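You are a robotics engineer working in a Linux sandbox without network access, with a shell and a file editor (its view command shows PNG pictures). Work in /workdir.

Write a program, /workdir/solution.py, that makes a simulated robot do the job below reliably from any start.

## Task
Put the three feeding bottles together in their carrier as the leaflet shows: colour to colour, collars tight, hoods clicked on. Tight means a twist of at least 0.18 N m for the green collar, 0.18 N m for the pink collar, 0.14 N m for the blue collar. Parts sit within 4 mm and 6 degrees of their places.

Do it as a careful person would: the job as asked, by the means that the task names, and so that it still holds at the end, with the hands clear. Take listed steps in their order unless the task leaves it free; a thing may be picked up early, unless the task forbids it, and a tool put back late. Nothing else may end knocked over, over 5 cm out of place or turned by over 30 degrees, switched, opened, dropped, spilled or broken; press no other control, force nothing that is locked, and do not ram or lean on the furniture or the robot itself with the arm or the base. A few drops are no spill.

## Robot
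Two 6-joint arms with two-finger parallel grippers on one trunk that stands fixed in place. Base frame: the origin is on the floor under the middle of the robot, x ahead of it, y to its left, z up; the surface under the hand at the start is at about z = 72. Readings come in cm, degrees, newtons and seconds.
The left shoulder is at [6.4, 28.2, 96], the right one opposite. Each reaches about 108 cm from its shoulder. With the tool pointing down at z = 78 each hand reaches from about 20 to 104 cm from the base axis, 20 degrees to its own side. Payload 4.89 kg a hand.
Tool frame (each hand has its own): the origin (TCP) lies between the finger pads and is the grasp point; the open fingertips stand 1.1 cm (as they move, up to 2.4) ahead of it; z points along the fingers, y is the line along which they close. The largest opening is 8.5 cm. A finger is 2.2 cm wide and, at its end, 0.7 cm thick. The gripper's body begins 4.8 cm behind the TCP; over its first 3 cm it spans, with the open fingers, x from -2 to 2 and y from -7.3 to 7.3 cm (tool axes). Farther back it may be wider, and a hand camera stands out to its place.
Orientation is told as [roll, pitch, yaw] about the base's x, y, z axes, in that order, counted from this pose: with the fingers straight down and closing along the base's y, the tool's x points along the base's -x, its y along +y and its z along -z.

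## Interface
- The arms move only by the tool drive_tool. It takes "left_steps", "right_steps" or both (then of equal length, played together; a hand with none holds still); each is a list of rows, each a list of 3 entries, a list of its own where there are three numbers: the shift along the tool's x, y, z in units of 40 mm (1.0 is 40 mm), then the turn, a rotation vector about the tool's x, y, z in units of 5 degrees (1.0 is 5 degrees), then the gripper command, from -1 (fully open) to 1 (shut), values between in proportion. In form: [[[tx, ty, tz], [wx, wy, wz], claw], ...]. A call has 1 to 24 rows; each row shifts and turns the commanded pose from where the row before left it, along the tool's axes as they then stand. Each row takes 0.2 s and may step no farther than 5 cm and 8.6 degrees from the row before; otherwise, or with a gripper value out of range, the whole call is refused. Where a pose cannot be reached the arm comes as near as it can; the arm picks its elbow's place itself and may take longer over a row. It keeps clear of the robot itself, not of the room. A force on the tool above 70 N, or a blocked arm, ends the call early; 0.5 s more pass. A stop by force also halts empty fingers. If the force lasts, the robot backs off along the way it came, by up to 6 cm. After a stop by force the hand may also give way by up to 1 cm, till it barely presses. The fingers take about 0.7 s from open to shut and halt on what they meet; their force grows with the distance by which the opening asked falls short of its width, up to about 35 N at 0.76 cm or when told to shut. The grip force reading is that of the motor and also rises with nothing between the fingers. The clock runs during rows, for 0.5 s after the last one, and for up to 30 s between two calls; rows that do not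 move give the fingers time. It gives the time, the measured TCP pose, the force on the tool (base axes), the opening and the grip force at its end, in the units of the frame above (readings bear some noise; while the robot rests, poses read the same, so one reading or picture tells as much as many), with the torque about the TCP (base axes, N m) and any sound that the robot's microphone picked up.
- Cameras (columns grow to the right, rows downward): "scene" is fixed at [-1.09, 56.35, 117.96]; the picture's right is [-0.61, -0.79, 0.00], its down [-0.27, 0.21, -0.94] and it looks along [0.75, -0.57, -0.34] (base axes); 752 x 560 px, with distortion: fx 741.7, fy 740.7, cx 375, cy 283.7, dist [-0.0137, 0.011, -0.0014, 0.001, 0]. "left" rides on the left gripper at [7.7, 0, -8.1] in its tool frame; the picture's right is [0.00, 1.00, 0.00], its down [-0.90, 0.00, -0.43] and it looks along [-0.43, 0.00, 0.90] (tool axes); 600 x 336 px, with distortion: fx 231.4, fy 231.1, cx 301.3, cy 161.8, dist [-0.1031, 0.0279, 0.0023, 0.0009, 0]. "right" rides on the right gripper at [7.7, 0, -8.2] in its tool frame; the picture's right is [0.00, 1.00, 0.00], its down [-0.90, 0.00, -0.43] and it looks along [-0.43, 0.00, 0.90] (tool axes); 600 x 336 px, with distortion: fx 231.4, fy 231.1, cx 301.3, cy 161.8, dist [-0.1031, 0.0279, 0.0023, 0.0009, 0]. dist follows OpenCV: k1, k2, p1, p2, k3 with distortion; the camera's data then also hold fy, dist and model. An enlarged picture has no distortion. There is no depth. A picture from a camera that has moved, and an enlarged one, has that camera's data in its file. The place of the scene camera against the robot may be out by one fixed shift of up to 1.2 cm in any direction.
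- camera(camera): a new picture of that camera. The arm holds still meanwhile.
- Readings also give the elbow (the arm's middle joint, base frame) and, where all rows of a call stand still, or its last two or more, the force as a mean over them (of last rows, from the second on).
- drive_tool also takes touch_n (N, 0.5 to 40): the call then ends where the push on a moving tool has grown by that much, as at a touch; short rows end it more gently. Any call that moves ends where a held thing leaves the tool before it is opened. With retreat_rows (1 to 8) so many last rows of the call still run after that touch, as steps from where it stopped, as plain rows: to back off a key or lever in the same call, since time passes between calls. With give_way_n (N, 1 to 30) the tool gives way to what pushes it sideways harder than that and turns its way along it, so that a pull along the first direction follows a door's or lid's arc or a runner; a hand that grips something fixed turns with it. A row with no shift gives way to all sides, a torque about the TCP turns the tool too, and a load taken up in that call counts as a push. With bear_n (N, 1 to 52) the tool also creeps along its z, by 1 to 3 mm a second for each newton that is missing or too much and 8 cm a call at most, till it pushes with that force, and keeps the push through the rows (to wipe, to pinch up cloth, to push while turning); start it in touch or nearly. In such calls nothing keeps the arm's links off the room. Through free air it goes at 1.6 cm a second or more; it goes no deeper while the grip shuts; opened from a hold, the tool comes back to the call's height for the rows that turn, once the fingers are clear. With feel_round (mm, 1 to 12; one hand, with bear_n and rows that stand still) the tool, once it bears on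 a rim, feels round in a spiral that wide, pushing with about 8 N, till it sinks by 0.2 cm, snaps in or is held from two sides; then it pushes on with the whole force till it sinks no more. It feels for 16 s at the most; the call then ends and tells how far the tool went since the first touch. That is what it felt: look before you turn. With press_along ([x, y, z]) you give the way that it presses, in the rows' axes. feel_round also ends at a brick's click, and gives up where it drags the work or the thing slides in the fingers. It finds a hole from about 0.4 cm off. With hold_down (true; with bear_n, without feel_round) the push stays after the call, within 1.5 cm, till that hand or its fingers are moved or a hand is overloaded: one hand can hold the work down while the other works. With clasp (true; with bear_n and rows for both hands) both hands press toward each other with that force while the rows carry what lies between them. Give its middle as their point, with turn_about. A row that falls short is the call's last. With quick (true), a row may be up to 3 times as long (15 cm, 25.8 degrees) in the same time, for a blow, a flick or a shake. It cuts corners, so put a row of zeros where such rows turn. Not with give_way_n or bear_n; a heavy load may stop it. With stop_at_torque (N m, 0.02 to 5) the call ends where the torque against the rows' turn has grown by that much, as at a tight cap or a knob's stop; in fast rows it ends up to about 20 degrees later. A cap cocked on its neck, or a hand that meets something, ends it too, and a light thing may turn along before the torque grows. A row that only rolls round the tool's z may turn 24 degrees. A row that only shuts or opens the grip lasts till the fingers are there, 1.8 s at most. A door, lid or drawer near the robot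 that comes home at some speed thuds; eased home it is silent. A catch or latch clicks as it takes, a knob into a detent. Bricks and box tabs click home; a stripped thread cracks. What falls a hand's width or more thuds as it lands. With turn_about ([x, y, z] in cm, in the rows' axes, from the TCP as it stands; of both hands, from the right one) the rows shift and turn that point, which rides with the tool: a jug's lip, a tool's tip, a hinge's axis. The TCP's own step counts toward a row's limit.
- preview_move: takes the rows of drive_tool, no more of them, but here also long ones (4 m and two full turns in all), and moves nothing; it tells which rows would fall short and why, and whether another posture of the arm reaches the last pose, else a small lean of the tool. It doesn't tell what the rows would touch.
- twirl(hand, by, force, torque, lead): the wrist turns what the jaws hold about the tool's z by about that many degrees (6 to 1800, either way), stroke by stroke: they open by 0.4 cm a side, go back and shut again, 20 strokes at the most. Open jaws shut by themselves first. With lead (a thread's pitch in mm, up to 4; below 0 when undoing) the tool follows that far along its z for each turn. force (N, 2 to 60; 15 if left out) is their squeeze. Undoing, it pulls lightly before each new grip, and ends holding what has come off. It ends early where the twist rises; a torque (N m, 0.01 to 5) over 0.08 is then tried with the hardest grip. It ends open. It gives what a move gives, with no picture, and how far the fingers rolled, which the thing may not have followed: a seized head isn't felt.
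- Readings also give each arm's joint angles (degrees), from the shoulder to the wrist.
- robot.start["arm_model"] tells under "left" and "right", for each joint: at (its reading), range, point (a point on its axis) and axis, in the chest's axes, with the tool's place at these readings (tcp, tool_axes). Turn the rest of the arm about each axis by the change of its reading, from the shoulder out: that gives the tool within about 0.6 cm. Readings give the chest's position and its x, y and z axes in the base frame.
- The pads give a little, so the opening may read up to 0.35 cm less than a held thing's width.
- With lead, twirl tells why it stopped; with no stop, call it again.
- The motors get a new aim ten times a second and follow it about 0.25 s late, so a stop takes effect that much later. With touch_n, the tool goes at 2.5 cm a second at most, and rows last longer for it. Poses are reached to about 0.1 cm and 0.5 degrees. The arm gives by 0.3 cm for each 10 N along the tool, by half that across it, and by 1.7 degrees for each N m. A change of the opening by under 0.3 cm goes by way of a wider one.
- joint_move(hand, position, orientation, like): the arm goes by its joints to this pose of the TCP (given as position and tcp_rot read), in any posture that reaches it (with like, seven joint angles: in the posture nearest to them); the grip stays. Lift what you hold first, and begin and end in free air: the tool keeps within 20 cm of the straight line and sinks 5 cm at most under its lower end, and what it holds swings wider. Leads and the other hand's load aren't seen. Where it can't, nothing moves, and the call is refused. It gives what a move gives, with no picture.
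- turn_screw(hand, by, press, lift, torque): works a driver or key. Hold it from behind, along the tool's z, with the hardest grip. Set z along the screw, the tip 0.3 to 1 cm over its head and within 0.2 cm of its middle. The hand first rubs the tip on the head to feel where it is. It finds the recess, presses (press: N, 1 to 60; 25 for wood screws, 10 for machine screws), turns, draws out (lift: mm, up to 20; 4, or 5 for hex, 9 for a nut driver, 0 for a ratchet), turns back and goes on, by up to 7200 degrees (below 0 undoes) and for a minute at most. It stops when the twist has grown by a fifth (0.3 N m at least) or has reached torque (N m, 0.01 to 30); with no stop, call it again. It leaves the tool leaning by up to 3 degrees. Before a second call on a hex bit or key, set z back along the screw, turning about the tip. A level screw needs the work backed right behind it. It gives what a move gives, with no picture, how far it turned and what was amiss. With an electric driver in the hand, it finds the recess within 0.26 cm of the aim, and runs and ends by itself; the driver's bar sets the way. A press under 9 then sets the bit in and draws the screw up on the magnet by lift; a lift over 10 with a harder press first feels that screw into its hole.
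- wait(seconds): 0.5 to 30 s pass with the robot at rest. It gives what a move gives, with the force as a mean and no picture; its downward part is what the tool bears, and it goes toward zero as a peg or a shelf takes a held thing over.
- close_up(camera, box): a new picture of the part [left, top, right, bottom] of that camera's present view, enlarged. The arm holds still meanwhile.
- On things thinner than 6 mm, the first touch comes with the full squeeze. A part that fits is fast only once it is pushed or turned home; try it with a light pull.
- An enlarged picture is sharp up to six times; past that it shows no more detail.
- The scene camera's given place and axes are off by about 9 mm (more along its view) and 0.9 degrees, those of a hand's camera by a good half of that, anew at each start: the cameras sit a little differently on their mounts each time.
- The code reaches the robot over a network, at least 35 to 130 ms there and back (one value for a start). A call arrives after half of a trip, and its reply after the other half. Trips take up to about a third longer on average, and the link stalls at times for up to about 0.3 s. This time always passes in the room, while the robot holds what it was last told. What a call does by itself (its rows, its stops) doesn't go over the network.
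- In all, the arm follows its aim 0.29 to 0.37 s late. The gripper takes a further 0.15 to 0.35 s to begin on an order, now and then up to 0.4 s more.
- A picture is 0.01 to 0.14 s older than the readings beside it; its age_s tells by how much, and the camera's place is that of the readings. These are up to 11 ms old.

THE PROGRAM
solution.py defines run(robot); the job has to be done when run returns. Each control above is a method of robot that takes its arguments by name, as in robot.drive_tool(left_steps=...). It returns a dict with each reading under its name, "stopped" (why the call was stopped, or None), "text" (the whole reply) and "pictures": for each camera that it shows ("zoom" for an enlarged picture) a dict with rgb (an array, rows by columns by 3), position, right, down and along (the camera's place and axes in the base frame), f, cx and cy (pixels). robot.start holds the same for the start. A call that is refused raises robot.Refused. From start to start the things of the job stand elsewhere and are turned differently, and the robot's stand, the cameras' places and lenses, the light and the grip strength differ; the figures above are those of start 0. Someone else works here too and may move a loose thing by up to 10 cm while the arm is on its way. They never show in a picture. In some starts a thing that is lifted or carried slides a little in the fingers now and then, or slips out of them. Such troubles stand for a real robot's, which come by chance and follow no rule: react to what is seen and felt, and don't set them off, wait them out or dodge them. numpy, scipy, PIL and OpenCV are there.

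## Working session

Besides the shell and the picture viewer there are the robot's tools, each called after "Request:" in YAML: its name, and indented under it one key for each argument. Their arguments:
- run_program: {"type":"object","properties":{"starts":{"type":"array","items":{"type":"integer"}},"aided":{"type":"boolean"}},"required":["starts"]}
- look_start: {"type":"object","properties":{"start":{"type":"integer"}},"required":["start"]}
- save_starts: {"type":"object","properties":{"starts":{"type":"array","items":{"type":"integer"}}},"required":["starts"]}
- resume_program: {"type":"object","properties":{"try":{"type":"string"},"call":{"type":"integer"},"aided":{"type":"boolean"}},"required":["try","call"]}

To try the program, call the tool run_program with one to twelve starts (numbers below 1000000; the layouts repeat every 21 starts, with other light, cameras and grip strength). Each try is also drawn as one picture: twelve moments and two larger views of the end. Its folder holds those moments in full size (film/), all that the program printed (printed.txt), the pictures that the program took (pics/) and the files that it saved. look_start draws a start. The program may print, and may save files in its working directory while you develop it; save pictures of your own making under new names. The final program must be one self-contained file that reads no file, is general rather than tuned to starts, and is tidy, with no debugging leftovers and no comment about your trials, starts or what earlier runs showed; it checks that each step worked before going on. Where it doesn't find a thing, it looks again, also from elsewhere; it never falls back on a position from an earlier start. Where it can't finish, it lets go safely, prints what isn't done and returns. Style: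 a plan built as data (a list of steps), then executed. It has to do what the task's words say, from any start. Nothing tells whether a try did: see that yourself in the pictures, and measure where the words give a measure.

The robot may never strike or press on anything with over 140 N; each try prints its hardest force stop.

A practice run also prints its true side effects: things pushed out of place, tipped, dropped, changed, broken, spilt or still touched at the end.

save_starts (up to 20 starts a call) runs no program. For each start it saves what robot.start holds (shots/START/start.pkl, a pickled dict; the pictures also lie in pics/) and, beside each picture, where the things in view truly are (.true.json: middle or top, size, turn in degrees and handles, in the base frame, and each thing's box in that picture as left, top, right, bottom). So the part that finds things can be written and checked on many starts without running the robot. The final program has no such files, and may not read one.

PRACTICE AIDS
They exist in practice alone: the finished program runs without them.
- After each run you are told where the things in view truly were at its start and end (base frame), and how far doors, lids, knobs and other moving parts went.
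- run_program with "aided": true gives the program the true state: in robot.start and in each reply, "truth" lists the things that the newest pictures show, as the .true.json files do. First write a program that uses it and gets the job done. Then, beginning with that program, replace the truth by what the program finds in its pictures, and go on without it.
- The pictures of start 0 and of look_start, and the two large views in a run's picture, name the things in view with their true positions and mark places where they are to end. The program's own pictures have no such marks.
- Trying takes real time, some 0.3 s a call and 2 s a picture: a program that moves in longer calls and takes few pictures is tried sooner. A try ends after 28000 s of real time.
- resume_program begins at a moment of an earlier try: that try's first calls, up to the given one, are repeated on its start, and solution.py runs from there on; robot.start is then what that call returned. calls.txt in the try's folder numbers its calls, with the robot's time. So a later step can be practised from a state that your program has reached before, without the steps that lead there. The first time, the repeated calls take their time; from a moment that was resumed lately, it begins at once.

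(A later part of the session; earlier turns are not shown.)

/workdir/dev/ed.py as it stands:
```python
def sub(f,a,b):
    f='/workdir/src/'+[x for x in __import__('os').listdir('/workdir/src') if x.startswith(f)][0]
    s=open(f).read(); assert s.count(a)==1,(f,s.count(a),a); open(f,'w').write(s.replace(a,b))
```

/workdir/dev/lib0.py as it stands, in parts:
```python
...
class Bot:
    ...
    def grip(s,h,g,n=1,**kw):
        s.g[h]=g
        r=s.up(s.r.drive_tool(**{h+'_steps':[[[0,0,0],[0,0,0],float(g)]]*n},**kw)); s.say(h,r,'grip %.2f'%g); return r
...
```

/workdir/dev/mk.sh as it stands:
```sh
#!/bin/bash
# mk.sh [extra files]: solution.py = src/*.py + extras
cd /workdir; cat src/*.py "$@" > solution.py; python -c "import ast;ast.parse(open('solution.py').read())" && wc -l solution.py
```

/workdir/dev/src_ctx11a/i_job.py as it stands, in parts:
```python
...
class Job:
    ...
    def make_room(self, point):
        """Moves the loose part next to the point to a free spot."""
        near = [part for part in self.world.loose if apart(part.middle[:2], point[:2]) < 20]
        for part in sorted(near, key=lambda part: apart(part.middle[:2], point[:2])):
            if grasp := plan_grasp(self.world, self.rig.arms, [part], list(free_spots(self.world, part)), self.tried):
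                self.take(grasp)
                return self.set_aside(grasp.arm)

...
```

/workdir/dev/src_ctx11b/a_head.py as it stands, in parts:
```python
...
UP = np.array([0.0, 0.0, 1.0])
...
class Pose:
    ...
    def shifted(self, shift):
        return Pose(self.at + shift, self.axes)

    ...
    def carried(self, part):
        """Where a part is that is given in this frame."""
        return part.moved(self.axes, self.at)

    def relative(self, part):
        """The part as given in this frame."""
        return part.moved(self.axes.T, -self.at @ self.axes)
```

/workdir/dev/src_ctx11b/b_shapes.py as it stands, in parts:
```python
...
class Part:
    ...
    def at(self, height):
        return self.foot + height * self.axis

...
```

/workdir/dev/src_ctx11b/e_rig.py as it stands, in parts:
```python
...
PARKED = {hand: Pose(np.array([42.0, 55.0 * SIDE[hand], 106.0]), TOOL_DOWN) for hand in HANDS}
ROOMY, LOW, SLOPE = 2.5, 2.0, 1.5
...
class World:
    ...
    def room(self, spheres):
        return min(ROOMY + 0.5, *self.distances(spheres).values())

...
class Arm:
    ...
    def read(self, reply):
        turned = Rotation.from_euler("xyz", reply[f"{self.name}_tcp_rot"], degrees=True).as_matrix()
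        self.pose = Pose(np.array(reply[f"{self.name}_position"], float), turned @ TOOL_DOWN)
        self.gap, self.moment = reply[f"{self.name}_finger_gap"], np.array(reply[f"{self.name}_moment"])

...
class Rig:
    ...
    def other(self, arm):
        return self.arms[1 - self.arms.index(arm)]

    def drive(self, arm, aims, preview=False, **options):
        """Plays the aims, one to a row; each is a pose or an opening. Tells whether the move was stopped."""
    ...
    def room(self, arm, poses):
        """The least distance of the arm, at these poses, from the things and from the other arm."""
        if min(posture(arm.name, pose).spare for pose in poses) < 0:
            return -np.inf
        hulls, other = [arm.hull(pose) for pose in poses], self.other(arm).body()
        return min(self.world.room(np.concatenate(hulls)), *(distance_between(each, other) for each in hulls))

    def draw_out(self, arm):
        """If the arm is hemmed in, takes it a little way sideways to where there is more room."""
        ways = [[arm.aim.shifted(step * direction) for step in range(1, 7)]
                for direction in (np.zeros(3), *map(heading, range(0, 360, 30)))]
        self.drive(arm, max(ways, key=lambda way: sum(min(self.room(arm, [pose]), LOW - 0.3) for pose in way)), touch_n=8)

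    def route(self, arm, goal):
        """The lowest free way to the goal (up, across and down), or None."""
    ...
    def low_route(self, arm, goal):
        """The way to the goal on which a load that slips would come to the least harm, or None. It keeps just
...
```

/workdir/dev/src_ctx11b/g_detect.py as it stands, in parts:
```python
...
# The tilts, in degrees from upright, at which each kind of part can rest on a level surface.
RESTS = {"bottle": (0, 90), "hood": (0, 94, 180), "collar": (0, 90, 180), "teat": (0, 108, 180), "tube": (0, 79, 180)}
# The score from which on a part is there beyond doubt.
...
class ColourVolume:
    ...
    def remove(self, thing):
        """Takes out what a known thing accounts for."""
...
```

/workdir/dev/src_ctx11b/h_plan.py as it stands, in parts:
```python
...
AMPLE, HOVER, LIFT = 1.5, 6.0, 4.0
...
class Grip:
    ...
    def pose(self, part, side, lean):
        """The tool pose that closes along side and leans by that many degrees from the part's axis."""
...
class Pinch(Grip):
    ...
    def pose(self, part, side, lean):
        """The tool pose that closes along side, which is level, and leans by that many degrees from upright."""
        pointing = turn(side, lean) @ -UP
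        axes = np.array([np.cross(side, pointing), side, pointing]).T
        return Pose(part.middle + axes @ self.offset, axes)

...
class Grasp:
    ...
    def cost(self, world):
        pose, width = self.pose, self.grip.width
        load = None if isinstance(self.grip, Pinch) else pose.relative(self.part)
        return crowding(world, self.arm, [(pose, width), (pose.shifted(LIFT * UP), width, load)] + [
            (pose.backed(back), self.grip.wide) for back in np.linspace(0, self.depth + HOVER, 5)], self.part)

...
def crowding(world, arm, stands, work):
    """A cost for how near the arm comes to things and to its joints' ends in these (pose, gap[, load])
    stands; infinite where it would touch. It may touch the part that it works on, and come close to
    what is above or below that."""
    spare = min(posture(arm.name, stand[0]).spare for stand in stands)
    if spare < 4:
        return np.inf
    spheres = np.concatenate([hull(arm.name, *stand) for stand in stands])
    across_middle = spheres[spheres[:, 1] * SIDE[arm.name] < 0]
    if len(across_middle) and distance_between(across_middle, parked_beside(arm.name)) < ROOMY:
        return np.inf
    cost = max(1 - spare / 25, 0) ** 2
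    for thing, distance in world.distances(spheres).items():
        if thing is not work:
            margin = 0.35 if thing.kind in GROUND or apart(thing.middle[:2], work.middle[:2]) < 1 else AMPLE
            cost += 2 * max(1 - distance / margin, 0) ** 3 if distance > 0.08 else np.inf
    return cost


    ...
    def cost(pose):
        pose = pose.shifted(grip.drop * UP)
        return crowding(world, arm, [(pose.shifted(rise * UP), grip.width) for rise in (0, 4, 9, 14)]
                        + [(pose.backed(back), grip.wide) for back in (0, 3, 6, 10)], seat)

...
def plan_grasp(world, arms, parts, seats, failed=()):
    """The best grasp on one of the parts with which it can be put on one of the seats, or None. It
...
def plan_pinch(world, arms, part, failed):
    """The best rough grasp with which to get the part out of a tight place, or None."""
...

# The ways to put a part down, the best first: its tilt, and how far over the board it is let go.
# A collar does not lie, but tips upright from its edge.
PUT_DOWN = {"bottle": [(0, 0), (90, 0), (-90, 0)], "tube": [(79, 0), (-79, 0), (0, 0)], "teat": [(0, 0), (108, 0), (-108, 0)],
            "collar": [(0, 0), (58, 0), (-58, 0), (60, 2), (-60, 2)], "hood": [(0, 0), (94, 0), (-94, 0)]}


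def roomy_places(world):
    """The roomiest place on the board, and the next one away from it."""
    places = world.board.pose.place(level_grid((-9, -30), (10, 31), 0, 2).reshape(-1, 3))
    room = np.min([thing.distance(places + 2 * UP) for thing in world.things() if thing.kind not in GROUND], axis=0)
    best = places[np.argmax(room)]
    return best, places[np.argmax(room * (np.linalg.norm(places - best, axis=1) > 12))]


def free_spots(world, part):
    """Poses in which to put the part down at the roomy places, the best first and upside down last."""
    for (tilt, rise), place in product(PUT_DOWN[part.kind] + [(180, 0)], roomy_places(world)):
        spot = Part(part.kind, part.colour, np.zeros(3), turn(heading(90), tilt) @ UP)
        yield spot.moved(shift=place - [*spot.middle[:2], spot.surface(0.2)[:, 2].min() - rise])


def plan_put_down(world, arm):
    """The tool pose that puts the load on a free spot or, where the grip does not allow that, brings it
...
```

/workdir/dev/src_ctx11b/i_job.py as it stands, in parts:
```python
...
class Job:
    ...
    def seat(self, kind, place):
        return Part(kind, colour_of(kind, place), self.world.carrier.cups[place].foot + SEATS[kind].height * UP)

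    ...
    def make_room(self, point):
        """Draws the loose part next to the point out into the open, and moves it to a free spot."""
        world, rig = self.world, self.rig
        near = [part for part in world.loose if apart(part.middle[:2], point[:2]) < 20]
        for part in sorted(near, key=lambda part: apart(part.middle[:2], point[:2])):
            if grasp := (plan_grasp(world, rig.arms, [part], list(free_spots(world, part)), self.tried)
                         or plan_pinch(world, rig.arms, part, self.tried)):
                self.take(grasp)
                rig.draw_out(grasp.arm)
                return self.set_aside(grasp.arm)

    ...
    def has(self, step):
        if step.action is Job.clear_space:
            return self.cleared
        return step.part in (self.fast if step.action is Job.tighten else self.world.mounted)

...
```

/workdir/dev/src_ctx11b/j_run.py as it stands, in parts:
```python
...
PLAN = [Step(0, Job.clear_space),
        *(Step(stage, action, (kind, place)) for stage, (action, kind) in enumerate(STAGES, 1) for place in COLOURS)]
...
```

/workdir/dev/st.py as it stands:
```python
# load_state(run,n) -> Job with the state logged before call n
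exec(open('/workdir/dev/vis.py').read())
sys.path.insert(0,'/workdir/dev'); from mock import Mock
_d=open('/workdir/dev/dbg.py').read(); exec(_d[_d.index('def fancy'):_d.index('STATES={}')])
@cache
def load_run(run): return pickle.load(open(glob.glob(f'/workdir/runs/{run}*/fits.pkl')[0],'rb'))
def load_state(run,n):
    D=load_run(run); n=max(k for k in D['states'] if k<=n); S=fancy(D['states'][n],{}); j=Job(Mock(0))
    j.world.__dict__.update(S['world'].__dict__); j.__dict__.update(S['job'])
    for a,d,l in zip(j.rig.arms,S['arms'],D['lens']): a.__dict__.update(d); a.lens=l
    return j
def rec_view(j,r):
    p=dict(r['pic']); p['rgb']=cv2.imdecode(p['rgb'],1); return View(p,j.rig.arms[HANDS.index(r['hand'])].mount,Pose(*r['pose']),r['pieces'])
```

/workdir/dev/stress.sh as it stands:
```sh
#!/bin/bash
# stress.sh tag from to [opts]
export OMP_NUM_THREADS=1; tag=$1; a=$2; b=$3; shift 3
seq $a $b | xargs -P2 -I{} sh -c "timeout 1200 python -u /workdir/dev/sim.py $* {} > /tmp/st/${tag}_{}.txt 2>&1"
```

```bash
cd /workdir; cat > /tmp/e.py <<'EOF'
exec(open('/workdir/dev/ed.py').read())
sub('h','''        pose, width = self.pose, self.grip.width
        load = None if isinstance(self.grip, Pinch) else pose.relative(self.part)
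        return crowding(world, self.arm, [(pose, width), (pose.shifted(LIFT * UP), width, load)] + [
''','''        pose = self.pose
        return crowding(world, self.arm, [(pose.shifted(rise * UP), self.grip.width) for rise in (0, LIFT)] + [
''')
sub('h','(pose, gap[, load])','(pose, gap)')
sub('i','''                rig.draw_out(grasp.arm)
''','''                if isinstance(grasp.grip, Pinch):
                    rig.draw_out(grasp.arm)
''')
sub('i','"""Draws the loose part next to the point out into the open, and moves it to a free spot."""','"""Moves the loose part next to the point to a free spot."""')
sub('e','''        self.drive(arm, max(ways, key=lambda way: sum(min(self.room(arm, [pose]), LOW - 0.3) for pose in way)), touch_n=8)
''','''        rooms = np.minimum([[self.room(arm, [pose]) for pose in way] for way in ways], LOW - 0.3)
        self.drive(arm, ways[np.argmax(rooms.mean(axis=1) + 10 * rooms.min(axis=1))], touch_n=8)
''')
s=open('/workdir/src/h_plan.py').read(); a=s.index('# The ways to put a part down'); b=s.index('def roomy_places')
sub('h',s[a:b],'''# The ways to put a part down, the best first: its tilt, and how far over the board it is let go.
# A teat, a collar or a hood that is set on the edge of its foot tips upright.
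PUT_DOWN = {"bottle": [(0, 0), (90, 0), (-90, 0)],
            "tube": [(79, 0), (-79, 0), (0, 0)],
            "teat": [(0, 0), (20, 0), (-20, 0), (35, 0), (-35, 0), (111, 0), (-111, 0)],
            "collar": [(0, 0), (58, 0), (-58, 0), (60, 2), (-60, 2)],
            "hood": [(0, 0), (25, 0), (-25, 0), (96, 0), (-96, 0)]}


''')
sub('g','"hood": (0, 94, 180)','"hood": (0, 96, 180)'); sub('g','"teat": (0, 108, 180)','"teat": (0, 111, 180)')
EOF
python /tmp/e.py; dev/mk.sh; cat > dev/n7.py <<'EOF'
exec(open('/workdir/dev/st.py').read())
for a in sys.argv[1:]:
    run,n=a.split(':'); J=load_state(run,int(n)); w=J.world; t=time.time()
    kind,place=next(s.part for s in PLAN if not J.has(s)); seat=J.seat(kind,place); part=[p for p in w.loose if p.name==seat.name][0]
    g=plan_grasp(w,J.rig.arms,[part],list(free_spots(w,part))) or plan_pinch(w,J.rig.arms,part,[])
    arm=g.arm; arm.grip=g.grip; arm.load=g.pose.relative(part); arm.aim=arm.pose=g.pose.shifted(2*UP); arm.gap=g.grip.width; arm.asked=g.grip.tight; c=g.cost(w); w.loose.remove(part)
    o=J.rig.other(arm); o.aim=o.pose=PARKED[o.name]
    goal=plan_put_down(w,arm); r=J.rig.low_route(arm,goal.shifted(2*UP)); r2=r or J.rig.route(arm,goal.shifted(2*UP))
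    print(a,part.name,arm.name,g.grip,g.lean,round(c,2),'down tilt',round(goal.carried(arm.load).tilt),'low',bool(r),'top',r2 and round(max(p.at[2] for p in r2)),round(time.time()-t))
EOF
export OMP_NUM_THREADS=1; (python dev/n7.py 038_start6012:614 038_start6012:708 038_start6012:855 > /tmp/a.txt 2>&1 & python dev/n7.py 038_start6010:355 035_start4013:9999 > /tmp/b.txt 2>&1; wait); cat /tmp/a.txt /tmp/b.txt | cut -c1-250; for s in 1014 4016 6006 6008 6009 6017; do echo == $s; grep -E "DROP|TROUBLE|find_missing|make_room|feel" runs/038_start$s/log.txt | sed 's/\(\.[0-9][0-9]\)[0-9]\{5,\}/\1/g' | cut -c1-260; grep -A3 make_room runs/038_start$s/log.txt | grep close_on; done
```

```text
2178 solution.py
038_start6012:614 amber teat left Grip(width=2.5, low=0.45, high=1.3, squeeze=1.3, bite=0.55, cost=2.0, drop=0.0) -90 1.37 down tilt 35 low True top 84 10
038_start6012:708 amber teat right Grip(width=2.5, low=0.45, high=1.3, squeeze=1.3, bite=0.55, cost=2.0, drop=0.0) 90 0.76 down tilt 20 low True top 90 8
038_start6012:855 amber teat right Grip(width=2.5, low=0.45, high=1.3, squeeze=1.3, bite=0.55, cost=2.0, drop=0.0) 90 0.83 down tilt 20 low True top 90 7
038_start6010:355 white tube left Grip(width=0.68, low=2.8, high=5.0, squeeze=0.42, bite=0.6, cost=0.9042553191489362, drop=0.0) -90 2.19 down tilt 79 low True top 88 54
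Traceback (most recent call last):
  File "/workdir/dev/n7.py", line 3, in <module>
    run,n=a.split(':'); J=load_state(run,int(n)); w=J.world; t=time.time()
                          ~~~~~~~~~~^^^^^^^^^^^^
  File "<string>", line 8, in load_state
  File "<string>", line 6, in load_run
IndexError: list index out of range
== 1014
TROUBLE #126 there is no way to bring the pink bottle to its place
>make_room #126
DROP #276 white tube [0.0, 0.0, 17.55] 0
TROUBLE #280 the white tube has left the fingers
DROP #390 amber teat [-5.66, 5.66, 16.4] 0
TROUBLE #396 the amber teat has left the fingers
  find_missing #445 t626 [-12.48, -6.21] 0.28 views 6 close True was [('amber teat', [53.01, -2.2, 75.49], 20, 0.58)] new [('amber teat', [53.03, -2.23, 75.45], 0.63, 'ERR [0.03, -0.03, -0.05] tilt 19.6/20')] missing []
DROP #493 amber teat [-5.64, -2.54, 16.4] 0
TROUBLE #497 the amber teat has left the fingers
  find_missing #545 t764 [-11.04, -13.89] 0.28 views 6 close True was [('amber teat', [54.45, -9.88, 75.53], 0, 0.52)] new [('amber teat', [54.47, -9.93, 75.61], 0.60, 'ERR [-0.03, -0.03, 0.01] tilt 0.1/0')] missing []
    # 639 right {'bear_n': 11.2, 'feel_round': 3} [59.56, -7.86, 86.58] gap 5.03 F [-0.5, -1.5, 8.5] M [-0.04, 0.02, -0.06] ['the right tool went since the first touch: [0.09, 0.2, -0.06]']
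  feel moved [0.1, 0.22, -0.99]
DROP #955 blue hood [-5.04, -16.76, 15.5] 0
TROUBLE #959 the blue hood has left the fingers
  find_missing #989 t1546 [-26, -66] 0.28 views 8 close False was [] new [('blue hood', [45.54, -22.58, 75.6], 0.58, 'ERR [-0.06, 0.02, 0.1] tilt 180.0/180')] missing []
  find_missing #1007 t1566 [-19.94, -26.59] 0.28 views 6 close True was [('blue hood', [45.54, -22.58, 75.6], 180, 0.58)] new [('blue hood', [45.55, -22.57, 75.57], 0.52, 'ERR [-0.05, 0.03, 0.07] tilt 180.0/180')] missing []
TROUBLE #1007 there is no way to bring the blue hood to its place
>make_room #1007
  find_missing #1053 t1656 [-26, -66] 0.28 views 8 close False was [] new [('blue hood', [44.3, -37.98, 75.47], 0.72, 'ERR [0.1, -0.08, 0.07] tilt 98.3/96')] missing []
  close_on #138 t181 left w5.2 gap 5.18 lean -70
  close_on #1018 t1611 right w5.06 gap 5.09 lean -150
== 4016
DROP #106 green bottle [-5.63, 2.54, 10.8] 0
TROUBLE #110 the green bottle has left the fingers
  find_missing #158 t169 [-19.7, -9.31] 0.28 views 6 close True was [('green bottle', [50.81, -5.25, 75.59], 90, 0.67)] new [('green bottle', [50.77, -5.28, 75.59], 0.57, 'ERR [-0.03, 0.02, -0.01] tilt 89.7/90')] missing []
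DROP #343 white tube [-5.68, -13.86, 17.55] 0
TROUBLE #349 the white tube has left the fingers
  find_missing #397 t527 [-10.3, -28.2] 0.28 views 6 close True was [('white tube', [60.2, -24.14, 74.28], 81, 0.62)] new [('white tube', [60.19, -24.12, 74.17], 0.64, 'ERR [-0.01, -0.02, -0.03] tilt 79.3/79')] missing []
TROUBLE #434 the amber teat is not where it was
  find_missing #483 t643 [-13.39, -32.86] 0.28 views 6 close True was [('amber teat', [57.12, -28.8, 74.89], 0, 0.63)] new [('amber teat', [57.19, -28.82, 75.01], 0.67, 'ERR [-0.01, -0.02, 0.01] tilt 0.0/0')] missing []
DROP #497 amber teat [-7.89, 3.05, 12.93] 0
TROUBLE #501 the amber teat has left the fingers
  find_missing #548 t726 [-14.09, -8.97] 0.28 views 6 close True was [('amber teat', [56.42, -4.91, 74.95], 0, 0.61)] new [('amber teat', [56.39, -4.94, 75.0], 0.68, 'ERR [-0.01, -0.04, -0.0] tilt 0.0/0')] missing []
DROP #559 amber teat [-7.85, 4.64, 12.78] 0
TROUBLE #563 the amber teat has left the fingers
  find_missing #614 t812 [-13.33, -3.36] 0.28 views 6 close True was [('amber teat', [57.17, 0.7, 74.35], 102, 0.5)] new [('amber teat', [57.11, 0.67, 74.46], 0.61, 'ERR [0.01, -0.03, 0.06] tilt 101.5/101')] missing []
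== 6006
    # 377 right {'bear_n': 8.39, 'feel_round': 3} [74.53, -2.89, 87.94] gap 2.54 F [0.5, -0.3, 0.2] M [-0.03, -0.01, 0.0] ['the right tool went since the first touch: [-0.05, 0.0, -0.72]', 'stopped in row 3 (right hand): it sank and bears again, or is held fro
  feel moved [0.0, -0.01, -0.77]
    # 411 right {'bear_n': 8.39, 'feel_round': 3} [74.46, -10.96, 87.99] gap 2.52 F [0.8, 0.9, 1.6] M [-0.01, 0.01, 0.0] ['the right tool went since the first touch: [-0.03, 0.09, -0.77]', 'stopped in row 3 (right hand): it sank and bears again, or is held fro
  feel moved [-0.02, 0.1, -0.81]
TROUBLE #469 the pink collar has left the fingers
  find_missing #519 t655 [-19.15, -26.38] 0.28 views 6 close True was [('pink collar', [61.33, -17.36, 74.1], 0, 0.69)] new [('pink collar', [61.29, -17.37, 74.08], 0.62, 'ERR [-0.01, 0.03, 0.08] tilt 0.0/0')] missing []
DROP #566 blue collar [-4.81, -9.03, 18.45] 0
TROUBLE #570 the blue collar has left the fingers
  find_missing #619 t776 [-14.87, -22.06] 0.28 views 6 close True was [('blue collar', [65.6, -13.05, 74.03], 180, 0.70)] new [('blue collar', [65.56, -13.05, 74.03], 0.64, 'ERR [-0.04, -0.05, 0.03] tilt 180.0/180')] missing []
TROUBLE #619 there is no way to bring the blue collar to its place
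>make_room #619
  find_missing #689 t897 [-2.6, 20.1] 0.28 views 6 close True was [('blue collar', [77.88, 29.12, 74.14], 0, 0.72)] new [('blue collar', [77.91, 29.09, 74.02], 0.63, 'ERR [0.01, -0.01, 0.02] tilt 0.0/0')] missing []
    # 717 left {'bear_n': 11.2, 'feel_round': 3} [74.29, -10.91, 86.85] gap 4.94 F [-0.2, -0.1, 1.4] M [0.0, -0.01, 0.02] ['the left tool went since the first touch: [0.0, 0.25, -0.88]', 'stopped in row 3 (left hand): it sank and bears again, or is held from t
  feel moved [0.02, 0.26, -0.88]
DROP #955 green hood [-5.69, 13.86, 19.95] 0
TROUBLE #961 the green hood has left the fingers
  find_missing #993 t1450 [-26, -66] 0.28 views 8 close False was [] new [('pink hood', [59.98, -44.62, 74.46], 0.54, 'ERR [0.18, -0.02, -0.04] tilt 0.0/0'), ('green hood', [63.69, 18.23, 75.54], 0.47, 'ERR [-0.01, 0.03, 0.04] tilt 180.0/180'), ('blue hood', [
  find_missing #1014 t1476 [-16.78, 9.21] 0.28 views 6 close True was [('green hood', [63.69, 18.23, 75.54], 180, 0.47)] new [('green hood', [63.72, 18.19, 75.55], 0.47, 'ERR [0.02, -0.01, 0.05] tilt 180.0/180')] missing []
TROUBLE #1014 there is no way to bring the green hood to its place
>make_room #1014
  find_missing #1059 t1558 [-26, -66] 0.28 views 8 close False was [] new [('green hood', [77.36, 26.79, 75.44], 0.55, 'ERR [-0.04, 0.09, 0.04] tilt 96.7/96'), ('pink hood', [59.98, -44.59, 74.48], 0.52, 'ERR [0.18, 0.01, -0.02] tilt 0.0/0'), ('blue hood', [77
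  close_on #634 t826 left w5.04 gap 5.01 lean 130
  close_on #1025 t1518 left w5.06 gap 5.08 lean -150
== 6008
TROUBLE #180 the blue bottle cannot be made out between the fingers
TROUBLE #191 the blue bottle is turned in the fingers
TROUBLE #200 the blue bottle does not go in as it was held
  find_missing #246 t303 [-4.04, 12.25] 0.28 views 6 close True was [('blue bottle', [66.48, 26.2, 78.63], 0, 0.50)] new [('blue bottle', [66.52, 26.19, 78.64], 0.40, 'ERR [0.02, -0.01, 0.04] tilt 0.1/0')] missing []
  find_missing #264 t323 [-7.8, 17.43] 0.28 views 6 close True was [('white tube', [62.73, 31.37, 74.21], 79, 0.5)] new [('white tube', [62.75, 31.42, 74.18], 0.57, 'ERR [-0.05, 0.02, -0.02] tilt 79.2/79')] missing []
DROP #307 white tube [-4.69, 8.93, 15.55] 0
TROUBLE #311 the white tube has left the fingers
  find_missing #359 t452 [-8.84, 0.72] 0.28 views 6 close True was [('white tube', [61.68, 14.67, 74.7], 88, 0.50)] new [('white tube', [61.75, 14.66, 74.48], 0.50, 'ERR [-0.05, -0.04, 0.08] tilt 84.4/84')] missing []
DROP #439 white tube [-2.78, 12.77, 9.9] 84
TROUBLE #443 the white tube has left the fingers
  find_missing #491 t628 [-8.09, 1.16] 0.28 views 6 close True was [('white tube', [62.43, 15.11, 74.71], 88, 0.51)] new [('white tube', [62.53, 15.08, 74.46], 0.5, 'ERR [0.03, -0.02, 0.06] tilt 84.1/84')] missing []
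DROP #574 amber teat [-8.45, 5.8, 12.21] 0
TROUBLE #578 the amber teat has left the fingers
  find_missing #628 t820 [-14.29, -6.2] 0.28 views 6 close True was [('amber teat', [56.23, 7.75, 74.91], 0, 0.57)] new [('amber teat', [56.26, 7.76, 75.03], 0.63, 'ERR [0.06, -0.04, 0.03] tilt 0.0/0')] missing []
    # 794 left {'bear_n': 11.2, 'feel_round': 3} [64.81, -6.39, 86.71] gap 4.93 F [-0.8, -1.9, 8.3] M [-0.11, 0.01, 0.01] ['the left tool went since the first touch: [-0.03, 0.06, -0.32]']
  feel moved [0.02, 0.08, -0.82]
TROUBLE #998 the green hood is not where it was
  find_missing #1026 t1519 [-26, -66] 0.28 views 8 close False was [] new [('pink hood', [41.03, -26.2, 74.94], 0.81, 'ERR [0.03, -0.0, -0.06] tilt 12.7/13'), ('green hood', [49.13, -49.41, 74.44], 0.74, 'ERR [0.03, -0.01, -0.06] tilt 0.0/0'), ('blue hood', [7
  find_missing #1044 t1540 [-21.39, -63.36] 0.28 views 6 close True was [('green hood', [49.13, -49.41, 74.44], 0, 0.74)] new [('green hood', [49.07, -49.37, 74.52], 0.62, 'ERR [-0.03, 0.03, 0.02] tilt 0.0/0')] missing []
DROP #1054 green hood [-5.66, 13.86, 19.95] 0
TROUBLE #1060 the green hood has left the fingers
  find_missing #1092 t1601 [-26, -66] 0.28 views 8 close False was [] new [('pink hood', [41.02, -26.22, 74.95], 0.81, 'ERR [0.02, -0.02, -0.05] tilt 12.6/13'), ('blue hood', [72.43, -24.7, 75.49], 0.62, 'ERR [0.03, 0.0, -0.01] tilt 1.2/0'), ('green hood', [51
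  find_missing #1112 t1625 [-18.86, 7.84] 0.28 views 6 close True was [('green hood', [51.67, 21.79, 76.44], 26, 0.43)] new [('green hood', [51.89, 21.7, 75.58], 0.49, 'ERR [-0.01, 0.0, -0.02] tilt 180.0/178')] missing []
TROUBLE #1184 there is no way to bring the green hood to its place
>make_room #1184
  find_missing #1232 t1824 [-26, -66] 0.28 views 8 close False was [] new [('green hood', [50.0, -27.58, 75.37], 0.60, 'ERR [-0.1, 0.02, 0.07] tilt 96.2/96')] missing []
  close_on #1197 t1780 left w5.06 gap 5.05 lean -150
== 6009
DROP #203 white tube [-0.01, 8.2, 17.55] 0
TROUBLE #207 the white tube has left the fingers
DROP #279 white tube [-9.73, -7.2, 8.1] 0
TROUBLE #283 the white tube has left the fingers
  find_missing #329 t402 [-12.85, -21.46] 0.28 views 6 close True was [('white tube', [47.63, -22.48, 74.61], 76, 0.56)] new [('white tube', [47.64, -22.46, 74.54], 0.47, 'ERR [0.04, 0.04, 0.04] tilt 75.1/75')] missing []
TROUBLE #332 the white tube needs another grasp
TROUBLE #335 the white tube needs another grasp
DROP #548 blue collar [-6.52, -8.21, 15.18] 0
TROUBLE #552 the blue collar has left the fingers
  find_missing #600 t844 [-12.4, -20.21] 0.28 views 6 close True was [('blue collar', [48.09, -21.23, 74.57], 10, 0.69)] new [('blue collar', [48.12, -21.22, 74.55], 0.62, 'ERR [0.02, -0.02, 0.05] tilt 9.4/12')] missing []
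    # 626 right {'bear_n': 11.2, 'feel_round': 3} [54.6, -21.31, 86.8] gap 5.03 F [0.5, 1.8, 6.0] M [0.15, -0.09, 0.0] ['the right tool went since the first touch: [-0.06, -0.17, -0.04]']
  feel moved [-0.04, -0.17, -0.76]
== 6017
    # 405 left {'bear_n': 8.39, 'feel_round': 3} [60.07, -6.14, 88.22] gap 2.55 F [0.8, -0.6, 0.9] M [-0.04, 0.01, 0.01] ['the left tool went since the first touch: [-0.03, 0.0, -0.75]', 'stopped in row 3 (left hand): it sank and bears again, or is held from t
  feel moved [-0.08, 0.02, -0.79]
DROP #501 blue collar [-6.97, -9.96, 14.66] 4
TROUBLE #505 the blue collar has left the fingers
  find_missing #555 t724 [-13.29, -21.94] 0.28 views 6 close True was [('blue collar', [52.23, -7.99, 74.46], 9, 0.70)] new [('blue collar', [52.23, -7.97, 74.4], 0.62, 'ERR [0.03, 0.03, -0.0] tilt 9.4/9')] missing []
DROP #820 green hood [-2.37, 8.4, 19.95] 0
TROUBLE #824 the green hood has left the fingers
  find_missing #858 t1298 [-26, -66] 0.28 views 8 close False was [] new [('pink hood', [43.0, -31.52, 75.49], 0.64, 'ERR [0.0, -0.02, -0.01] tilt 0.0/0'), ('blue hood', [46.2, -21.91, 75.47], 0.62, 'ERR [-0.0, -0.01, -0.03] tilt 0.0/0'), ('green hood', [49.39
  find_missing #880 t1325 [-16.13, -1.93] 0.28 views 6 close True was [('green hood', [49.39, 12.02, 75.49], 180, 0.55)] new [('green hood', [49.38, 12.02, 75.55], 0.5, 'ERR [-0.02, 0.02, 0.05] tilt 180.0/180')] missing []
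TROUBLE #880 there is no way to bring the green hood to its place
>make_room #880
  find_missing #924 t1410 [-26, -66] 0.28 views 8 close False was [] new [('pink hood', [43.0, -31.53, 75.5], 0.64, 'ERR [-0.0, -0.03, -0.0] tilt 0.0/0'), ('green hood', [63.29, 32.37, 75.32], 0.64, 'ERR [-0.01, 0.07, 0.02] tilt 98.1/96'), ('blue hood', [46.19
DROP #934 pink hood [-7.19, -0.49, 16.6] 0
TROUBLE #938 the pink hood has left the fingers
  find_missing #971 t1470 [-26, -66] 0.28 views 8 close False was [] new [('pink hood', [52.11, 1.32, 75.81], 0.69, 'ERR [0.01, 0.02, -0.09] tilt 9.4/9'), ('green hood', [63.31, 32.39, 75.32], 0.64, 'ERR [0.01, 0.09, 0.02] tilt 97.7/96'), ('blue hood', [46.21,
  find_missing #992 t1497 [-13.4, -12.64] 0.28 views 6 close True was [('pink hood', [52.11, 1.32, 75.81], 9, 0.69)] new [('pink hood', [52.07, 1.32, 75.88], 0.60, 'ERR [-0.03, 0.02, -0.02] tilt 9.0/9')] missing []
DROP #1003 pink hood [-6.09, -4.68, 18.34] 2
TROUBLE #1007 the pink hood has left the fingers
  find_missing #1038 t1553 [-26, -66] 0.28 views 8 close False was [] new [('pink hood', [54.12, -3.14, 76.04], 0.72, 'ERR [0.02, -0.04, -0.06] tilt 1.5/0'), ('green hood', [63.3, 32.35, 75.3], 0.64, 'ERR [0.0, 0.05, -0.0] tilt 97.1/96'), ('blue hood', [46.22,
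  find_missing #1056 t1574 [-11.39, -17.1] 0.28 views 6 close True was [('pink hood', [54.12, -3.14, 76.04], 1, 0.72)] new [('pink hood', [54.09, -3.11, 76.08], 0.66, 'ERR [-0.01, -0.01, -0.02] tilt 0.8/0')] missing []
  close_on #891 t1370 left w5.06 gap 4.98 lean -150
```

```bash
cd /workdir && awk 'length>126' src/*.py | wc -l && dev/mk.sh && wc -l solution.py && python -m pyflakes solution.py; md5sum solution.py; ls; cat dev/stress.sh
```

```text
0
2178 solution.py
2178 solution.py
c7e62abde23bc84e77eabaac06165652  solution.py
dev
pics
runs
shots
solution.py
src
start0
#!/bin/bash
# stress.sh tag from to [opts]
export OMP_NUM_THREADS=1; tag=$1; a=$2; b=$3; shift 3
seq $a $b | xargs -P2 -I{} sh -c "timeout 1200 python -u /workdir/dev/sim.py $* {} > /tmp/st/${tag}_{}.txt 2>&1"
python3.13: No module named pyflakes
```

```bash
cd /workdir && mkdir -p /tmp/st && timeout 400 dev/stress.sh p 0 3 drop=0.006 any=1; tail -n 6 /tmp/st/p_*.txt
```

```text
==> /tmp/st/p_0.txt <==
Trying to put the hood at the blue mark: the blue hood has left the fingers.
   sim: close look 6 [1.0, 1.0, 1.0, 1.0, 1.0, 1.0]
Trying to put the hood at the blue mark: there is no way to bring the blue hood to its place.
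   sim: set down blue hood [ 59.5 -33.   75.4] 96
All three bottles are put together.
== 0 seated 15 calls 508 t 1150 hits {} cpu 80

==> /tmp/st/p_1.txt <==
The blue collar is tight at 0.37 N m.
   sim: put green hood at [77.8  8.4 75.5] tilt 0
Trying to put the hood at the green mark: the green hood has left the fingers.
   sim: close look 6 [1.0, 1.0, 1.0, 1.0, 1.0, 1.0]
All three bottles are put together.
== 1 seated 15 calls 462 t 1035 hits {} cpu 29

==> /tmp/st/p_2.txt <==
   sim: close look 6 [1.0, 1.0, 1.0, 1.0, 1.0, 1.0]
The green collar is tight at 0.43 N m.
The pink collar is tight at 0.43 N m.
The blue collar is tight at 0.37 N m.
All three bottles are put together.
== 2 seated 15 calls 466 t 1075 hits {} cpu 58

==> /tmp/st/p_3.txt <==
Trying to put the hood at the blue mark: the blue hood has left the fingers.
   sim: close look 6 [1.0, 1.0, 1.0, 1.0, 1.0, 1.0]
Trying to put the hood at the blue mark: there is no way to bring the blue hood to its place.
   sim: set down blue hood [ 39.5 -43.   75.4] 96
All three bottles are put together.
== 3 seated 15 calls 558 t 1270 hits {} cpu 139

==> /tmp/st/p_4.txt <==
   sim: set down blue hood [ 62.5 -28.   75.4] 94
   sim: put pink hood at [67.3 -0.4 75.5] tilt 0
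Trying to put the hood at the pink mark: the pink hood has left the fingers.
   sim: close look 6 [1.0, 1.0, 1.0, 1.0, 1.0, 1.0]
All three bottles are put together.
== 4 seated 15 calls 595 t 1355 hits {} cpu 164

==> /tmp/st/p_5.txt <==
   sim: set down white tube [63.5 22.  74.1] 79
The green collar is tight at 0.43 N m.
The pink collar is tight at 0.43 N m.
The blue collar is tight at 0.37 N m.
All three bottles are put together.
== 5 seated 15 calls 517 t 1175 hits {} cpu 96

==> /tmp/st/p_6.txt <==
   sim: put white tube at [67.1 -5.4 77.4] tilt 180
Trying to put the tube at the green mark: the white tube has left the fingers.
   sim: close look 6 [1.0, 1.0, 1.0, 1.0, 1.0, 1.0]
Trying to put the tube at the blue mark: there is no way to bring the white tube to its place.
   sim: set down white tube [60.5 20.  74.2] 79
The green collar is tight at 0.43 N m.

==> /tmp/st/p_7.txt <==
   sim: set down white tube [67.5 22.  74.1] 79
The green collar is tight at 0.43 N m.
The pink collar is tight at 0.43 N m.
The blue collar is tight at 0.37 N m.
All three bottles are put together.
== 7 seated 15 calls 507 t 1145 hits {} cpu 128
```

Request:
run_program:
  starts: [4019,4020,4021,4022,4023,4024]
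  aided: false

```text
start 4019: the program ran to its end; ended at 1214 s after 842 calls; force stops 0; side effects: none; picture: runs/039_start4019/film.png
truly, at the start (base frame, cm): green feeding bottle middle [61.4, 11.8, 78.6], turned 124.0 degrees; vent tube middle [76.3, 17.3, 73.6], turned 87.0 degrees; teat middle [49.4, -21.4, 75.0], turned 118.0 degrees; pink feeding bottle middle [61.3, 32.4, 77.6], turned -122.0 degrees; vent tube middle [45.4, 12.7, 76.3], turned 23.0 degrees; teat middle [72.3, 9.2, 75.0], turned -64.0 degrees; blue feeding bottle middle [68.3, 24.1, 78.6], turned 93.0 degrees; vent tube middle [46.0, 23.7, 76.3], turned -74.0 degrees; teat middle [46.8, -7.6, 74.5], turned -107.0 degrees; green collar middle [49.4, -32.3, 74.0], turned -124.0 degrees; green hood middle [74.0, -29.8, 75.5], turned 48.0 degrees; pink collar middle [59.4, -39.0, 74.0], turned -35.0 degrees; pink hood middle [63.6, -26.5, 75.5], turned -100.0 degrees; blue collar middle [55.9, -9.8, 74.0], turned -145.0 degrees; blue hood middle [66.2, -48.0, 74.5], turned -166.0 degrees; bottle carrier middle [68.9, -8.0, 74.9], turned -90.0 degrees
truly, at the end (base frame, cm): green feeding bottle middle [69.5, 0.1, 79.2], turned 92.0 degrees; teat middle [69.6, 0.2, 87.1], turned 41.0 degrees; pink feeding bottle middle [69.5, -8.1, 79.2], turned -168.0 degrees; teat middle [69.4, -8.1, 87.1], turned 39.0 degrees; blue feeding bottle middle [69.3, -16.3, 79.2], turned 47.0 degrees; vent tube middle [69.6, 0.2, 81.6], turned -105.0 degrees; teat middle [69.4, -16.3, 87.1], turned 98.0 degrees; green collar middle [69.5, 0.1, 84.7], turned 174.0 degrees; green hood middle [69.5, 0.1, 87.5], turned 77.0 degrees; pink collar middle [69.5, -8.1, 84.7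], turned -84.0 degrees; pink hood middle [69.5, -8.1, 87.5], turned -86.0 degrees; blue collar middle [69.3, -16.3, 84.7], turned 144.0 degrees; blue hood middle [69.3, -16.3, 87.5], turned 163.0 degrees
The green collar is tight at 0.42 N m.
The pink collar is tight at 0.65 N m.
The blue collar is tight at 0.38 N m.
All three bottles are put together.

start 4020: the program ran to its end; ended at 1322 s after 836 calls; force stops 0; side effects: none; picture: runs/039_start4020/film.png
truly, at the start (base frame, cm): green feeding bottle middle [49.1, 27.4, 77.6], turned -129.0 degrees; vent tube middle [35.5, -2.3, 76.3], turned 130.0 degrees; teat middle [49.8, 18.4, 75.0], turned -178.0 degrees; pink feeding bottle middle [76.8, 13.1, 74.6], turned 91.0 degrees; vent tube middle [56.5, 27.6, 76.3], turned -95.0 degrees; teat middle [36.6, -40.1, 74.0], turned -101.0 degrees; blue feeding bottle middle [60.4, 6.3, 78.6], turned 17.0 degrees; vent tube middle [68.3, -6.6, 73.7], turned -149.0 degrees; teat middle [36.0, -17.6, 74.0], turned -134.0 degrees; green collar middle [52.8, -38.5, 74.0], turned -114.0 degrees; green hood middle [36.2, -49.3, 75.0], turned -12.0 degrees; pink collar middle [49.2, -47.9, 74.0], turned 79.0 degrees; pink hood middle [45.1, -7.2, 75.5], turned -27.0 degrees; blue collar middle [44.5, -15.9, 74.0], turned 0.0 degrees; blue hood middle [66.8, -47.7, 75.5], turned 140.0 degrees; bottle leaflet middle [82.1, -16.5, 85.3], turned -90.0 degrees
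truly, at the end (base frame, cm): green feeding bottle middle [59.5, -4.9, 79.2], turned -160.0 degrees; teat middle [59.5, -5.0, 87.1], turned 150.0 degrees; pink feeding bottle middle [59.5, -13.1, 79.2], turned 4.0 degrees; teat middle [59.6, -21.3, 87.1], turned -93.0 degrees; blue feeding bottle middle [59.6, -21.3, 79.2], turned -31.0 degrees; teat middle [59.5, -13.1, 87.1], turned 73.0 degrees; green collar middle [59.5, -4.9, 84.7], turned -176.0 degrees; green hood middle [59.5, -4.9, 87.5], turned 25.0 degrees; pink collar middle [59.5, -13.1, 84.7], turned 120.0 degrees; pink hood middle [59.5, -13.1, 87.5], turned 18.0 degrees; blue collar middle [59.6, -21.3, 84.7], turned -117.0 degrees; blue hood middle [59.6, -21.3, 87.5], turned -177.0 degrees
Trying to put the bottle at the pink mark: there is no way to bring the pink bottle to its place.
The green collar is tight at 0.41 N m.
The pink collar is tight at 0.49 N m.
The blue collar is tight at 0.43 N m.
All three bottles are put together.

start 4021: the program ran to its end; ended at 1397 s after 859 calls; force stops 0; side effects: none; picture: runs/039_start4021/film.png
truly, at the start (base frame, cm): green feeding bottle middle [47.4, -6.0, 78.6], turned -38.0 degrees; vent tube middle [49.3, 5.4, 74.2], turned -171.0 degrees; teat middle [35.5, 14.0, 74.0], turned -56.0 degrees; pink feeding bottle middle [75.7, 14.0, 74.6], turned 87.0 degrees; vent tube middle [53.9, 14.8, 74.2], turned -108.0 degrees; teat middle [54.3, -41.5, 75.0], turned 78.0 degrees; blue feeding bottle middle [47.5, 26.7, 77.6], turned 156.0 degrees; vent tube middle [38.9, -14.2, 73.7], turned 68.0 degrees; teat middle [61.4, -32.1, 75.0], turned 113.0 degrees; green collar middle [37.7, -35.6, 73.8], turned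 -2.0 degrees; green hood middle [45.5, -25.6, 75.5], turned -6.0 degrees; pink collar middle [48.3, -51.0, 73.7], turned -78.0 degrees; pink hood middle [36.7, -28.1, 75.1], turned 115.0 degrees; blue collar middle [61.9, -53.4, 73.0], turned 135.0 degrees; blue hood middle [66.0, -40.4, 75.5], turned 16.0 degrees; bottle carrier middle [58.9, -13.0, 74.9], turned -90.0 degrees
truly, at the end (base frame, cm): green feeding bottle middle [59.5, -4.9, 79.2], turned -10.0 degrees; teat middle [59.4, -21.4, 87.1], turned -133.0 degrees; pink feeding bottle middle [59.6, -13.1, 79.2], turned -169.0 degrees; teat middle [59.5, -4.9, 87.1], turned 118.0 degrees; blue feeding bottle middle [59.5, -21.3, 79.2], turned 113.0 degrees; teat middle [59.5, -13.1, 87.1], turned 125.0 degrees; green collar middle [59.5, -4.9, 84.7], turned 38.0 degrees; green hood middle [59.5, -4.9, 87.5], turned 23.0 degrees; pink collar middle [59.6, -13.1, 84.7], turned 39.0 degrees; pink hood middle [59.6, -13.1, 87.5], turned 164.0 degrees; blue collar middle [59.5, -21.3, 84.7], turned -9.0 degrees; blue hood middle [59.5, -21.3, 87.5], turned 75.0 degrees
Trying to put the bottle at the pink mark: there is no way to bring the pink bottle to its place.
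The green collar is tight at 0.51 N m.
The pink collar is tight at 0.45 N m.
The blue collar is tight at 0.38 N m.
All three bottles are put together.

start 4022: the program ran to its end; ended at 1340 s after 876 calls; force stops 0; side effects: none; picture: runs/039_start4022/film.png
truly, at the start (base frame, cm): green feeding bottle middle [66.3, 21.7, 78.6], turned 178.0 degrees; vent tube middle [53.1, 43.8, 76.3], turned -10.0 degrees; teat middle [42.6, 7.9, 75.0], turned -173.0 degrees; pink feeding bottle middle [58.7, 27.1, 78.6], turned 125.0 degrees; vent tube middle [50.4, 30.4, 74.2], turned 34.0 degrees; teat middle [37.1, 28.2, 74.6], turned 13.0 degrees; blue feeding bottle middle [68.3, 35.3, 78.6], turned -16.0 degrees; vent tube middle [48.0, 1.7, 74.2], turned -94.0 degrees; teat middle [62.3, -22.2, 75.0], turned -67.0 degrees; green collar middle [68.0, -31.4, 74.0], turned 144.0 degrees; green hood middle [54.0, -32.6, 75.5], turned -122.0 degrees; pink collar middle [36.0, -23.0, 73.0], turned 40.0 degrees; pink hood middle [43.0, -31.5, 75.5], turned -111.0 degrees; blue collar middle [36.6, -11.6, 73.6], turned 90.0 degrees; blue hood middle [46.2, -21.9, 75.5], turned 9.0 degrees; bottle carrier middle [58.9, 2.0, 74.9], turned -90.0 degrees
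truly, at the end (base frame, cm): green feeding bottle middle [59.5, 10.1, 79.2], turned 162.0 degrees; pink feeding bottle middle [59.5, 1.9, 79.2], turned 81.0 degrees; teat middle [59.6, -6.3, 87.1], turned -138.0 degrees; blue feeding bottle middle [59.6, -6.3, 79.2], turned -58.0 degrees; vent tube middle [59.6, -6.3, 81.6], turned 18.0 degrees; teat middle [59.5, 10.1, 87.1], turned -101.0 degrees; green collar middle [59.5, 10.1, 84.7], turned 52.0 degrees; green hood middle [59.5, 10.1, 87.5], turned -93.0 degrees; pink collar middle [59.6, 1.9, 84.7], turned 50.0 degrees; pink hood middle [59.6, 1.9, 87.5], turned -75.0 degrees; blue collar middle [59.6, -6.3, 84.7], turned 20.0 degrees; blue hood middle [59.6, -6.3, 87.5], turned 90.0 degrees
Trying to put the collar at the blue mark: the blue collar has left the fingers.
The green collar is tight at 0.43 N m.
The pink collar is tight at 0.41 N m.
The blue collar is tight at 0.36 N m.
All three bottles are put together.

start 4023: the program ran to its end; ended at 1245 s after 805 calls; force stops 0; side effects: none; picture: runs/039_start4023/film.png
truly, at the start (base frame, cm): green feeding bottle middle [65.0, 18.1, 78.6], turned 130.0 degrees; vent tube middle [64.5, 38.1, 76.3], turned -177.0 degrees; teat middle [48.1, 35.6, 74.5], turned 58.0 degrees; pink feeding bottle middle [51.2, 17.8, 78.6], turned -62.0 degrees; vent tube middle [52.5, 2.3, 74.2], turned 156.0 degrees; teat middle [46.3, -14.0, 74.5], turned -158.0 degrees; blue feeding bottle middle [85.9, 26.8, 74.6], turned 88.0 degrees; vent tube middle [70.5, 35.8, 76.3], turned -58.0 degrees; teat middle [46.9, -27.7, 74.6], turned -57.0 degrees; green collar middle [47.3, -5.3, 73.7], turned -18.0 degrees; green hood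 middle [66.5, -35.0, 75.5], turned -90.0 degrees; pink collar middle [56.7, -37.3, 74.0], turned 77.0 degrees; pink hood middle [72.5, -26.0, 75.5], turned -54.0 degrees; blue collar middle [54.1, -13.8, 74.0], turned 170.0 degrees; blue hood middle [73.8, -39.0, 75.5], turned 18.0 degrees; grey draining board middle [63.5, -3.0, 74.7], turned -90.0 degrees
truly, at the end (base frame, cm): green feeding bottle middle [69.6, 5.1, 79.2], turned 115.0 degrees; teat middle [69.5, 5.1, 87.1], turned 119.0 degrees; pink feeding bottle middle [69.6, -3.1, 79.2], turned -109.0 degrees; blue feeding bottle middle [69.6, -11.1, 79.2], turned 157.0 degrees; teat middle [69.6, -11.1, 87.1], turned -57.0 degrees; green collar middle [69.6, 5.1, 84.7], turned -3.0 degrees; green hood middle [69.6, 5.1, 87.5], turned -60.0 degrees; pink collar middle [69.6, -3.1, 84.7], turned 29.0 degrees; pink hood middle [69.6, -3.1, 87.5], turned -21.0 degrees; blue collar middle [69.6, -11.1, 84.7], turned -21.0 degrees; blue hood middle [69.6, -11.1, 87.5], turned 46.0 degrees
Trying to put the bottle at the blue mark: there is no way to bring the blue bottle to its place.
The green collar is tight at 0.47 N m.
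The pink collar is tight at 0.51 N m.
The blue collar is tight at 0.42 N m.
All three bottles are put together.

start 4024: the program ran to its end; ended at 1278 s after 833 calls; force stops 0; side effects: none; picture: runs/039_start4024/film.png
truly, at the start (base frame, cm): green feeding bottle middle [45.7, 23.1, 78.6], turned 84.0 degrees; vent tube middle [45.9, 14.0, 74.2], turned -163.0 degrees; teat middle [31.9, 24.9, 74.5], turned -171.0 degrees; pink feeding bottle middle [54.3, 32.1, 77.6], turned -69.0 degrees; vent tube middle [37.3, 30.9, 76.3], turned -9.0 degrees; teat middle [43.7, -24.4, 75.0], turned 5.0 degrees; blue feeding bottle middle [33.8, 7.3, 78.6], turned -22.0 degrees; vent tube middle [62.4, 25.1, 73.6], turned 120.0 degrees; teat middle [32.1, -15.4, 74.6], turned 161.0 degrees; green collar middle [52.3, -49.3, 73.0], turned 27.0 degrees; green hood middle [43.4, -49.4, 74.5], turned 176.0 degrees; pink collar middle [51.2, -27.9, 74.0], turned 121.0 degrees; pink hood middle [32.0, -38.0, 75.2], turned 171.0 degrees; blue collar middle [31.7, -1.7, 73.6], turned -114.0 degrees; blue hood middle [65.6, -39.0, 75.1], turned -164.0 degrees; bottle carrier middle [53.9, -8.0, 74.9], turned -90.0 degrees
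truly, at the end (base frame, cm): green feeding bottle middle [54.5, 0.2, 79.2], turned 53.0 degrees; teat middle [54.6, -16.1, 87.1], turned -130.0 degrees; pink feeding bottle middle [54.5, -8.0, 79.2], turned -114.0 degrees; blue feeding bottle middle [54.6, -16.1, 79.2], turned -69.0 degrees; green collar middle [54.5, 0.2, 84.7], turned -68.0 degrees; green hood middle [54.5, 0.2, 87.5], turned -154.0 degrees; pink collar middle [54.5, -8.0, 84.7], turned 147.0 degrees; pink hood middle [54.5, -8.0, 87.5], turned 7.0 degrees; blue collar middle [54.6, -16.1, 84.7], turned 27.0 degrees; blue hood middle [54.6, -16.1, 87.5], turned -43.0 degrees
Trying to put the teat at the pink mark: the amber teat needs another grasp.
The green collar is tight at 0.62 N m.
The pink collar is tight at 0.55 N m.
The blue collar is tight at 0.41 N m.
All three bottles are put together.
```

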